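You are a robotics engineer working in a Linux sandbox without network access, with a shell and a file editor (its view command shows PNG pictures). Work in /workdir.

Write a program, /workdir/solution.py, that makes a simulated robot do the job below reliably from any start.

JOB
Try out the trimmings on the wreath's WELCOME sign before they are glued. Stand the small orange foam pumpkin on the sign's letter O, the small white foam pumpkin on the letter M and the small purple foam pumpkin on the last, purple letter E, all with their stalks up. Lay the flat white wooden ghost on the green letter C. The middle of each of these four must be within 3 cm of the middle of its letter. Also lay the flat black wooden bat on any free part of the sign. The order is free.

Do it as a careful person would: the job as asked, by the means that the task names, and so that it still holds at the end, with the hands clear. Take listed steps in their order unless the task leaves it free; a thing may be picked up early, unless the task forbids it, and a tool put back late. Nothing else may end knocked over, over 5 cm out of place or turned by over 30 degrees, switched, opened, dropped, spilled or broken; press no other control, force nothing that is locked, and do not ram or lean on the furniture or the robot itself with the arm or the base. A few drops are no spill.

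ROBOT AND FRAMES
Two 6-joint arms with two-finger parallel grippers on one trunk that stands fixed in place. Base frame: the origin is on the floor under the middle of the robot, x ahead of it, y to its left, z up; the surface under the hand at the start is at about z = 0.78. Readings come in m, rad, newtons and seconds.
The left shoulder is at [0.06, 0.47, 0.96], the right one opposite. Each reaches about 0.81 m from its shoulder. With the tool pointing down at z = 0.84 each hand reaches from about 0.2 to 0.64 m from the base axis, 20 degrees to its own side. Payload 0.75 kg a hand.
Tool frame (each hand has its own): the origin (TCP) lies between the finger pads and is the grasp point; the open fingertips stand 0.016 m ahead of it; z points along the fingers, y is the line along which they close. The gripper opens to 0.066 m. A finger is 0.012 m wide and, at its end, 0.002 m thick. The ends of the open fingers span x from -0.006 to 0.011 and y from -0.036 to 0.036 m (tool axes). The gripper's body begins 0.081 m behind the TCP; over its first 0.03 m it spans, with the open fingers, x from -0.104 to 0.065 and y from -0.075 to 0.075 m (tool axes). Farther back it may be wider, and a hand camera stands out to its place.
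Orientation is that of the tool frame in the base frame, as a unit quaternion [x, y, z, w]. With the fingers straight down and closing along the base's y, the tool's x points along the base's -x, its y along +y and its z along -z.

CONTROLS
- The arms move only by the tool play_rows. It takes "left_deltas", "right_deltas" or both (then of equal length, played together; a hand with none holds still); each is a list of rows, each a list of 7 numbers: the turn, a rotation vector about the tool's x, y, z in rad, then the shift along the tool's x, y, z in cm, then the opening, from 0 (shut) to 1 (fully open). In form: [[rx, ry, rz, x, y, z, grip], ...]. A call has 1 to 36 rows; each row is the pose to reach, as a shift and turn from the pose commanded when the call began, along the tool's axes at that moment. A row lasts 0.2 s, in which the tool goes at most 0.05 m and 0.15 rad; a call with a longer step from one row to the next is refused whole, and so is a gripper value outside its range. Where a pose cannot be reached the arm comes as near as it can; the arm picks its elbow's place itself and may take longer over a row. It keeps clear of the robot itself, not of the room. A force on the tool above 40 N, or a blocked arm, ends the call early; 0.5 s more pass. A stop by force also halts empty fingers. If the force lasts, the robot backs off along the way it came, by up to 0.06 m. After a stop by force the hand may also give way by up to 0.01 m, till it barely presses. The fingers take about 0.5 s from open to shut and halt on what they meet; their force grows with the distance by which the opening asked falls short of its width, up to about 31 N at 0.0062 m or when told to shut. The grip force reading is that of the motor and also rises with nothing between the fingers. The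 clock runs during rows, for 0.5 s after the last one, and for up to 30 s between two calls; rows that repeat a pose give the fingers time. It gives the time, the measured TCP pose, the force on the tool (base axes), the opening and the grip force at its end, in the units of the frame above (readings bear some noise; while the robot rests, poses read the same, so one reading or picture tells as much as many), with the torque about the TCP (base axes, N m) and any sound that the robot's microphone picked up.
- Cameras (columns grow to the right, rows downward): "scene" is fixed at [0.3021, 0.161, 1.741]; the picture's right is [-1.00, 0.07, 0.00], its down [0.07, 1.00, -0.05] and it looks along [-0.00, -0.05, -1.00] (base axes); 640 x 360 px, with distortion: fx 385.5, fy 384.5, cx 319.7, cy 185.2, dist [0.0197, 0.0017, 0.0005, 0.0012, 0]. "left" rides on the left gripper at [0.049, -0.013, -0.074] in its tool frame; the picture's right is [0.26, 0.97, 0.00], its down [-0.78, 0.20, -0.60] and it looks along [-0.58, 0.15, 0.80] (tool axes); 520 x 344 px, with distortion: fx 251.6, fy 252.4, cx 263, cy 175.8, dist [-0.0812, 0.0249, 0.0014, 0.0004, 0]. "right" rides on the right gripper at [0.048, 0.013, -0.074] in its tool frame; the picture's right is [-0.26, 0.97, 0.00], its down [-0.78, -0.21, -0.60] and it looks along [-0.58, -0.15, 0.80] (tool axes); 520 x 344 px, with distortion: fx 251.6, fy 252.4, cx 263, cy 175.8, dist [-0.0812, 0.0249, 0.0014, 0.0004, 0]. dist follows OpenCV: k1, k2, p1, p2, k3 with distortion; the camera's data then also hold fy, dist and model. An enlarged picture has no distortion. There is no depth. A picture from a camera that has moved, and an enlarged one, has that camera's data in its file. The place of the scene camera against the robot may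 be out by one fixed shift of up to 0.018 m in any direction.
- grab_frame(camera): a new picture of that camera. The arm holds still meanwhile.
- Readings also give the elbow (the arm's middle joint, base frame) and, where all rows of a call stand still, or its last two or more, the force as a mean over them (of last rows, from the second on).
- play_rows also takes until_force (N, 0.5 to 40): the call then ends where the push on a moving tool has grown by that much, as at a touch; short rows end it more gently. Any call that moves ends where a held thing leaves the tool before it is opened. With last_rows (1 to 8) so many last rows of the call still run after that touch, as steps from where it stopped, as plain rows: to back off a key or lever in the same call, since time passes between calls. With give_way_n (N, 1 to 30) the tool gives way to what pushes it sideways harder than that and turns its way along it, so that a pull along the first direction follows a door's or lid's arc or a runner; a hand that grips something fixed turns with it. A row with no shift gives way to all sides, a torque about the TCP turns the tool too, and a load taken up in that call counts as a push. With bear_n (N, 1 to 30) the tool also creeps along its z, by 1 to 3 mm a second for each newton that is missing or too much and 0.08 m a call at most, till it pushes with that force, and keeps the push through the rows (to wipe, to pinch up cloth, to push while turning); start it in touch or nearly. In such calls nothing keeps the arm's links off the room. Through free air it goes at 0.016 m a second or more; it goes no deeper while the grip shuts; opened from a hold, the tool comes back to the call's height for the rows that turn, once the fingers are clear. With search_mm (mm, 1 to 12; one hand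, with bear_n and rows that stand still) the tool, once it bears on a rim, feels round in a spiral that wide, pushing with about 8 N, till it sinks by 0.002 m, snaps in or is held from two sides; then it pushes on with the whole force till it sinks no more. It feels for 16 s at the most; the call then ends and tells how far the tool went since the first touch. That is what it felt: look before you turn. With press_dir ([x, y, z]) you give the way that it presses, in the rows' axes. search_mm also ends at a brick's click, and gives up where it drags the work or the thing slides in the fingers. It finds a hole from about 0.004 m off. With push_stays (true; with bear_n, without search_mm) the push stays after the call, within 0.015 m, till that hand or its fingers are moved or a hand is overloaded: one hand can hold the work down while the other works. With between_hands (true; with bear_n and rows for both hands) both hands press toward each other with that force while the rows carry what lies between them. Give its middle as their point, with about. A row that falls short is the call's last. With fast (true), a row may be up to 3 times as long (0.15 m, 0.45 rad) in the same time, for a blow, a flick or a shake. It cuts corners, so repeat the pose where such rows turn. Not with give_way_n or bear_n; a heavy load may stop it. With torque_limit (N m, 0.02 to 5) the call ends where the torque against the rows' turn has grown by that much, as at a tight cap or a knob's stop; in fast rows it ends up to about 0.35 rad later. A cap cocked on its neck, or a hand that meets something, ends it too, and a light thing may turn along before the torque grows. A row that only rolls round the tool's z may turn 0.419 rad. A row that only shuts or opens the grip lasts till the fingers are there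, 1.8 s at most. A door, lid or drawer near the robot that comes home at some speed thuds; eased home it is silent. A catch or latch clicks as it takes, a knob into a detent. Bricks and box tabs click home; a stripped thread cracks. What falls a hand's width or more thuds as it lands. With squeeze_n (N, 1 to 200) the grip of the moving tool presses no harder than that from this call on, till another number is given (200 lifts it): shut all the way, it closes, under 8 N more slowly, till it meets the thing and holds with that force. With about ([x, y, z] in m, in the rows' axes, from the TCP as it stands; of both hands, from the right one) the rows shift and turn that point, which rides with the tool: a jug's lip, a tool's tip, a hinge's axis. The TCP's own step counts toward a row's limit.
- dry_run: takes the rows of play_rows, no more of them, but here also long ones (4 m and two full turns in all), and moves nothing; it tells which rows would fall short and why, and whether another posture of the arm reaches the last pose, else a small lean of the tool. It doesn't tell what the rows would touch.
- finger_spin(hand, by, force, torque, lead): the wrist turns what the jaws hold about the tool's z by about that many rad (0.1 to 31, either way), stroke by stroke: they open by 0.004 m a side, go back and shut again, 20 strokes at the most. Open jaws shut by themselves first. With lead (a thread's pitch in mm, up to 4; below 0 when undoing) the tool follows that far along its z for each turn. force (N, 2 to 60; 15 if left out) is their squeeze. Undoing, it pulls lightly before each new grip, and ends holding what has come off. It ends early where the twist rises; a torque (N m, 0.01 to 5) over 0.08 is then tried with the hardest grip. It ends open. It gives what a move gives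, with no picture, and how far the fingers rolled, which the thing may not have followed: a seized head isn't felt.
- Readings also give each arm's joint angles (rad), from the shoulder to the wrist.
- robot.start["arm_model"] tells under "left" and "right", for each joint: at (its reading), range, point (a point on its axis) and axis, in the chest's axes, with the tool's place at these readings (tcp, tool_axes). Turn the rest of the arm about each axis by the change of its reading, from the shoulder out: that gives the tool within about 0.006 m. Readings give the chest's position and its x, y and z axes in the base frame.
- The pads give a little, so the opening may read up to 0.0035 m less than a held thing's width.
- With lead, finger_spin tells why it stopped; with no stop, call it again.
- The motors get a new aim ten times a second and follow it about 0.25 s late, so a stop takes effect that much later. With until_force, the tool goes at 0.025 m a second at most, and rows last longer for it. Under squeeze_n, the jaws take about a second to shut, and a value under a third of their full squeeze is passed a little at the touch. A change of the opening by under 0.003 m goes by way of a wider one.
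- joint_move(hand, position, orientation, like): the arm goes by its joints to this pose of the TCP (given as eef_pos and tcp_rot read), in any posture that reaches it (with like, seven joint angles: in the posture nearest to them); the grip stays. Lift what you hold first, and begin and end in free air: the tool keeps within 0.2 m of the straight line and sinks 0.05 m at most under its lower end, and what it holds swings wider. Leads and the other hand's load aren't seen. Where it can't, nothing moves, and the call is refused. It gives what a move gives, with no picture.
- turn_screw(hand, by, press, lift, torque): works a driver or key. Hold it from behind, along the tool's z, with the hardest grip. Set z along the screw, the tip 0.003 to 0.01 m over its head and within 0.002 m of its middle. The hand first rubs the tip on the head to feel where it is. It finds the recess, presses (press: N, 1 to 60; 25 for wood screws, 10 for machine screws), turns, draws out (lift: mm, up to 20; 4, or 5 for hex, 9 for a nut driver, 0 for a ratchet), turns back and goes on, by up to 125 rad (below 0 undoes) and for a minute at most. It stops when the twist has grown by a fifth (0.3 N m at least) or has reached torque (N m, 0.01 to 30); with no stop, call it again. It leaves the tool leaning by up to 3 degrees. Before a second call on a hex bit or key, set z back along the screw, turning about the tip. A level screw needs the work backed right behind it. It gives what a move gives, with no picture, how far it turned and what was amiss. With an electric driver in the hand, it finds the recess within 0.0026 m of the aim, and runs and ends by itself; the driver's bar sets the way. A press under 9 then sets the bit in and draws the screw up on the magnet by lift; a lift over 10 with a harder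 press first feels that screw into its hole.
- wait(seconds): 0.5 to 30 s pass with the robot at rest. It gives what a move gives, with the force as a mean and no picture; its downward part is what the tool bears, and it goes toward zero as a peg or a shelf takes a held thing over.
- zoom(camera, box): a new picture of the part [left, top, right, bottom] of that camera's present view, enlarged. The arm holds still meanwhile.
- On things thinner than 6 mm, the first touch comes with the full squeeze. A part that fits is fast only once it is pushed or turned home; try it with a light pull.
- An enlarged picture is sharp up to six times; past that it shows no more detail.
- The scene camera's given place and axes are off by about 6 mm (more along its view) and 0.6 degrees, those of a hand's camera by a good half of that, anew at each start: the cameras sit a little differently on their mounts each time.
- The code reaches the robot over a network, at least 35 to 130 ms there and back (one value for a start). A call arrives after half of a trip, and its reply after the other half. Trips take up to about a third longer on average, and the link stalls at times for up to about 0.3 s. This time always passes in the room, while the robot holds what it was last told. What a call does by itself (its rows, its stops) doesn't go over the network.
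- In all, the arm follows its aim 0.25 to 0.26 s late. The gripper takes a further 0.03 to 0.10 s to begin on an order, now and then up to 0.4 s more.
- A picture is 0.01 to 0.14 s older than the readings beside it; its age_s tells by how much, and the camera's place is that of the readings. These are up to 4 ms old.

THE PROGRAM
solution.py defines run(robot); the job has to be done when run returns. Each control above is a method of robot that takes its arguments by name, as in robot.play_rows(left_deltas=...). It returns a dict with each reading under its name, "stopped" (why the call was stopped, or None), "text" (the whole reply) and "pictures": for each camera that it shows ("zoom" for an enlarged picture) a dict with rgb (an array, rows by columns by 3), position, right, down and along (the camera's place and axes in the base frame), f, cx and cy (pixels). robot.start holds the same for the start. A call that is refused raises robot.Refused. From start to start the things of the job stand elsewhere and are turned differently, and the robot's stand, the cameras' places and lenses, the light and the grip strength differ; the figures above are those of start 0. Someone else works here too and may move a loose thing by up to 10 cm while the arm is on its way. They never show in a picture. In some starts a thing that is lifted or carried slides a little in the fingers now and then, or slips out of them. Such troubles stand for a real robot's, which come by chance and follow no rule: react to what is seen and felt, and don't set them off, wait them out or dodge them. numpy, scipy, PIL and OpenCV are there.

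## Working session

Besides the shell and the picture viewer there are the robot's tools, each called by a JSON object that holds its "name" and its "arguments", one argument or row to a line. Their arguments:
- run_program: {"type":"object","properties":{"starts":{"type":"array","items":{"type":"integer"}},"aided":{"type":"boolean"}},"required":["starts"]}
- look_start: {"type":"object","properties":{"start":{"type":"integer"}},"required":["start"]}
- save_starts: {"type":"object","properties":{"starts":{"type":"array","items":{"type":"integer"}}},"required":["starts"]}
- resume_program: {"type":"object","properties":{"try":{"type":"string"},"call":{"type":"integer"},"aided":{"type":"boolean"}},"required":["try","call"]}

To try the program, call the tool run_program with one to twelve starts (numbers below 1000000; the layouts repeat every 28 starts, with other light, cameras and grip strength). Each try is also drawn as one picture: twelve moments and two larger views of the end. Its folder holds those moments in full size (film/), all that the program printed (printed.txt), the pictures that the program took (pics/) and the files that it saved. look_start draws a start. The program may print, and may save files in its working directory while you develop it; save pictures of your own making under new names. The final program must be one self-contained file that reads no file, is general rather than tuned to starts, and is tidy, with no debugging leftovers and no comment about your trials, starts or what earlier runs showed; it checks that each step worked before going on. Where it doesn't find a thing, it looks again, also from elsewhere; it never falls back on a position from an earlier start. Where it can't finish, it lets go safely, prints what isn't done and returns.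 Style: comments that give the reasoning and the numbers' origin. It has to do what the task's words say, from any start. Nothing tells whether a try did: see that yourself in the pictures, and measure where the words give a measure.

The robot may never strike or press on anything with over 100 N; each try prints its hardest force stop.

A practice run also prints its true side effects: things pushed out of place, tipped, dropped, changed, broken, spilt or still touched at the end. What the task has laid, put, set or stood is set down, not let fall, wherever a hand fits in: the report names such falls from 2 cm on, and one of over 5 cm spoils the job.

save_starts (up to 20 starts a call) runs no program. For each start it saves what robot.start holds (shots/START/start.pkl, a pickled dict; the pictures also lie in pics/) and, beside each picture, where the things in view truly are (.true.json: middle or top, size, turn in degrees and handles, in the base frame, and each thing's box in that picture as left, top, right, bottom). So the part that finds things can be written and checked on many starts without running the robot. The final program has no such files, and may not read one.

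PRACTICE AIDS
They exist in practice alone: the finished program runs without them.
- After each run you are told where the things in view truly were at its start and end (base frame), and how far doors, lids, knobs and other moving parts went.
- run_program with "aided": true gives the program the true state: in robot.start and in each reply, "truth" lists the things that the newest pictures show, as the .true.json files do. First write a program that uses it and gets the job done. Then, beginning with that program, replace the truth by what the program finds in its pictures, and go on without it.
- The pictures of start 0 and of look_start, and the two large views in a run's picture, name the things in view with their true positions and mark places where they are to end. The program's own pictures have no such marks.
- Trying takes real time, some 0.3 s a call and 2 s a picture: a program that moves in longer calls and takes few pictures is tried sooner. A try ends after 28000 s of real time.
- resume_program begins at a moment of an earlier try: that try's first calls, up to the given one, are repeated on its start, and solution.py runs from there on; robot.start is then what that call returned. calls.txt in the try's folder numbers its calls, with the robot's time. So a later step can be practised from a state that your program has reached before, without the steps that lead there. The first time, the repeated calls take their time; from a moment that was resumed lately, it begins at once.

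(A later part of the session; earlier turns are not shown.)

View /workdir/m.png

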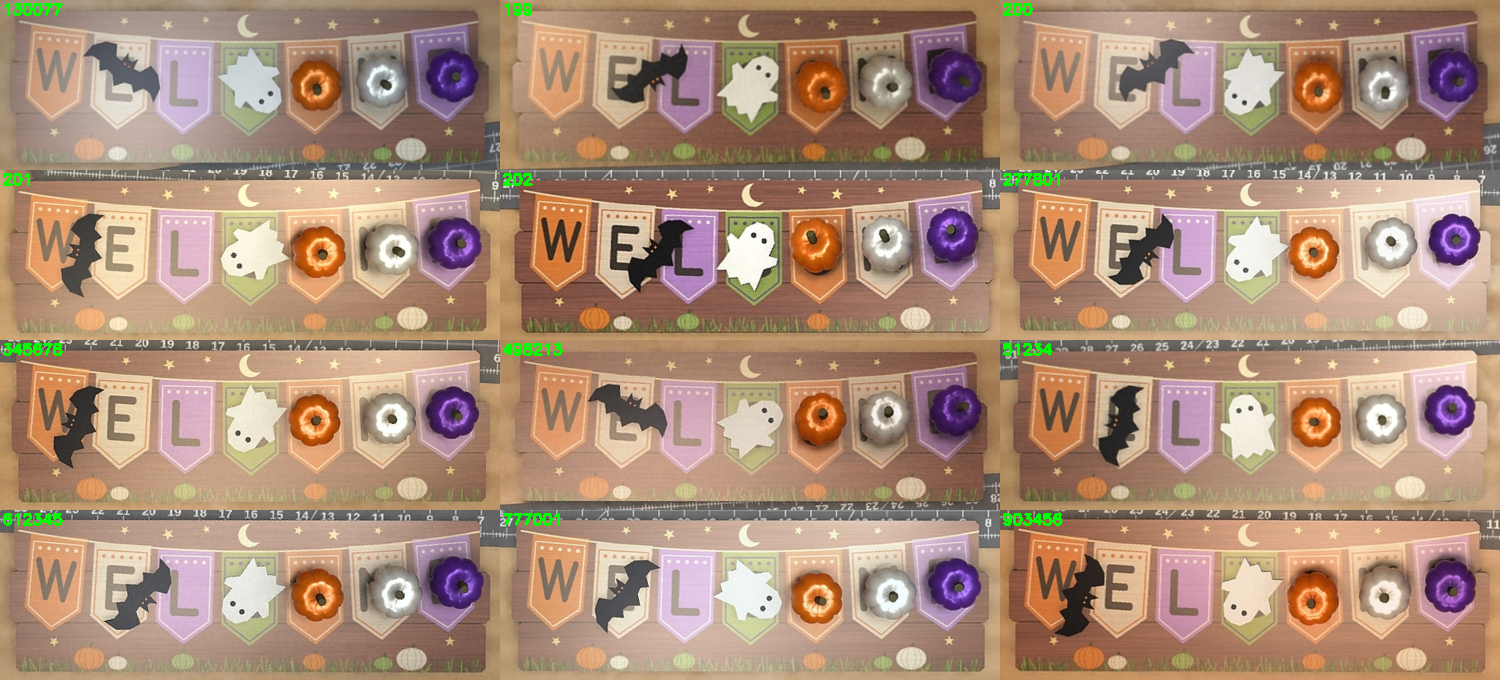

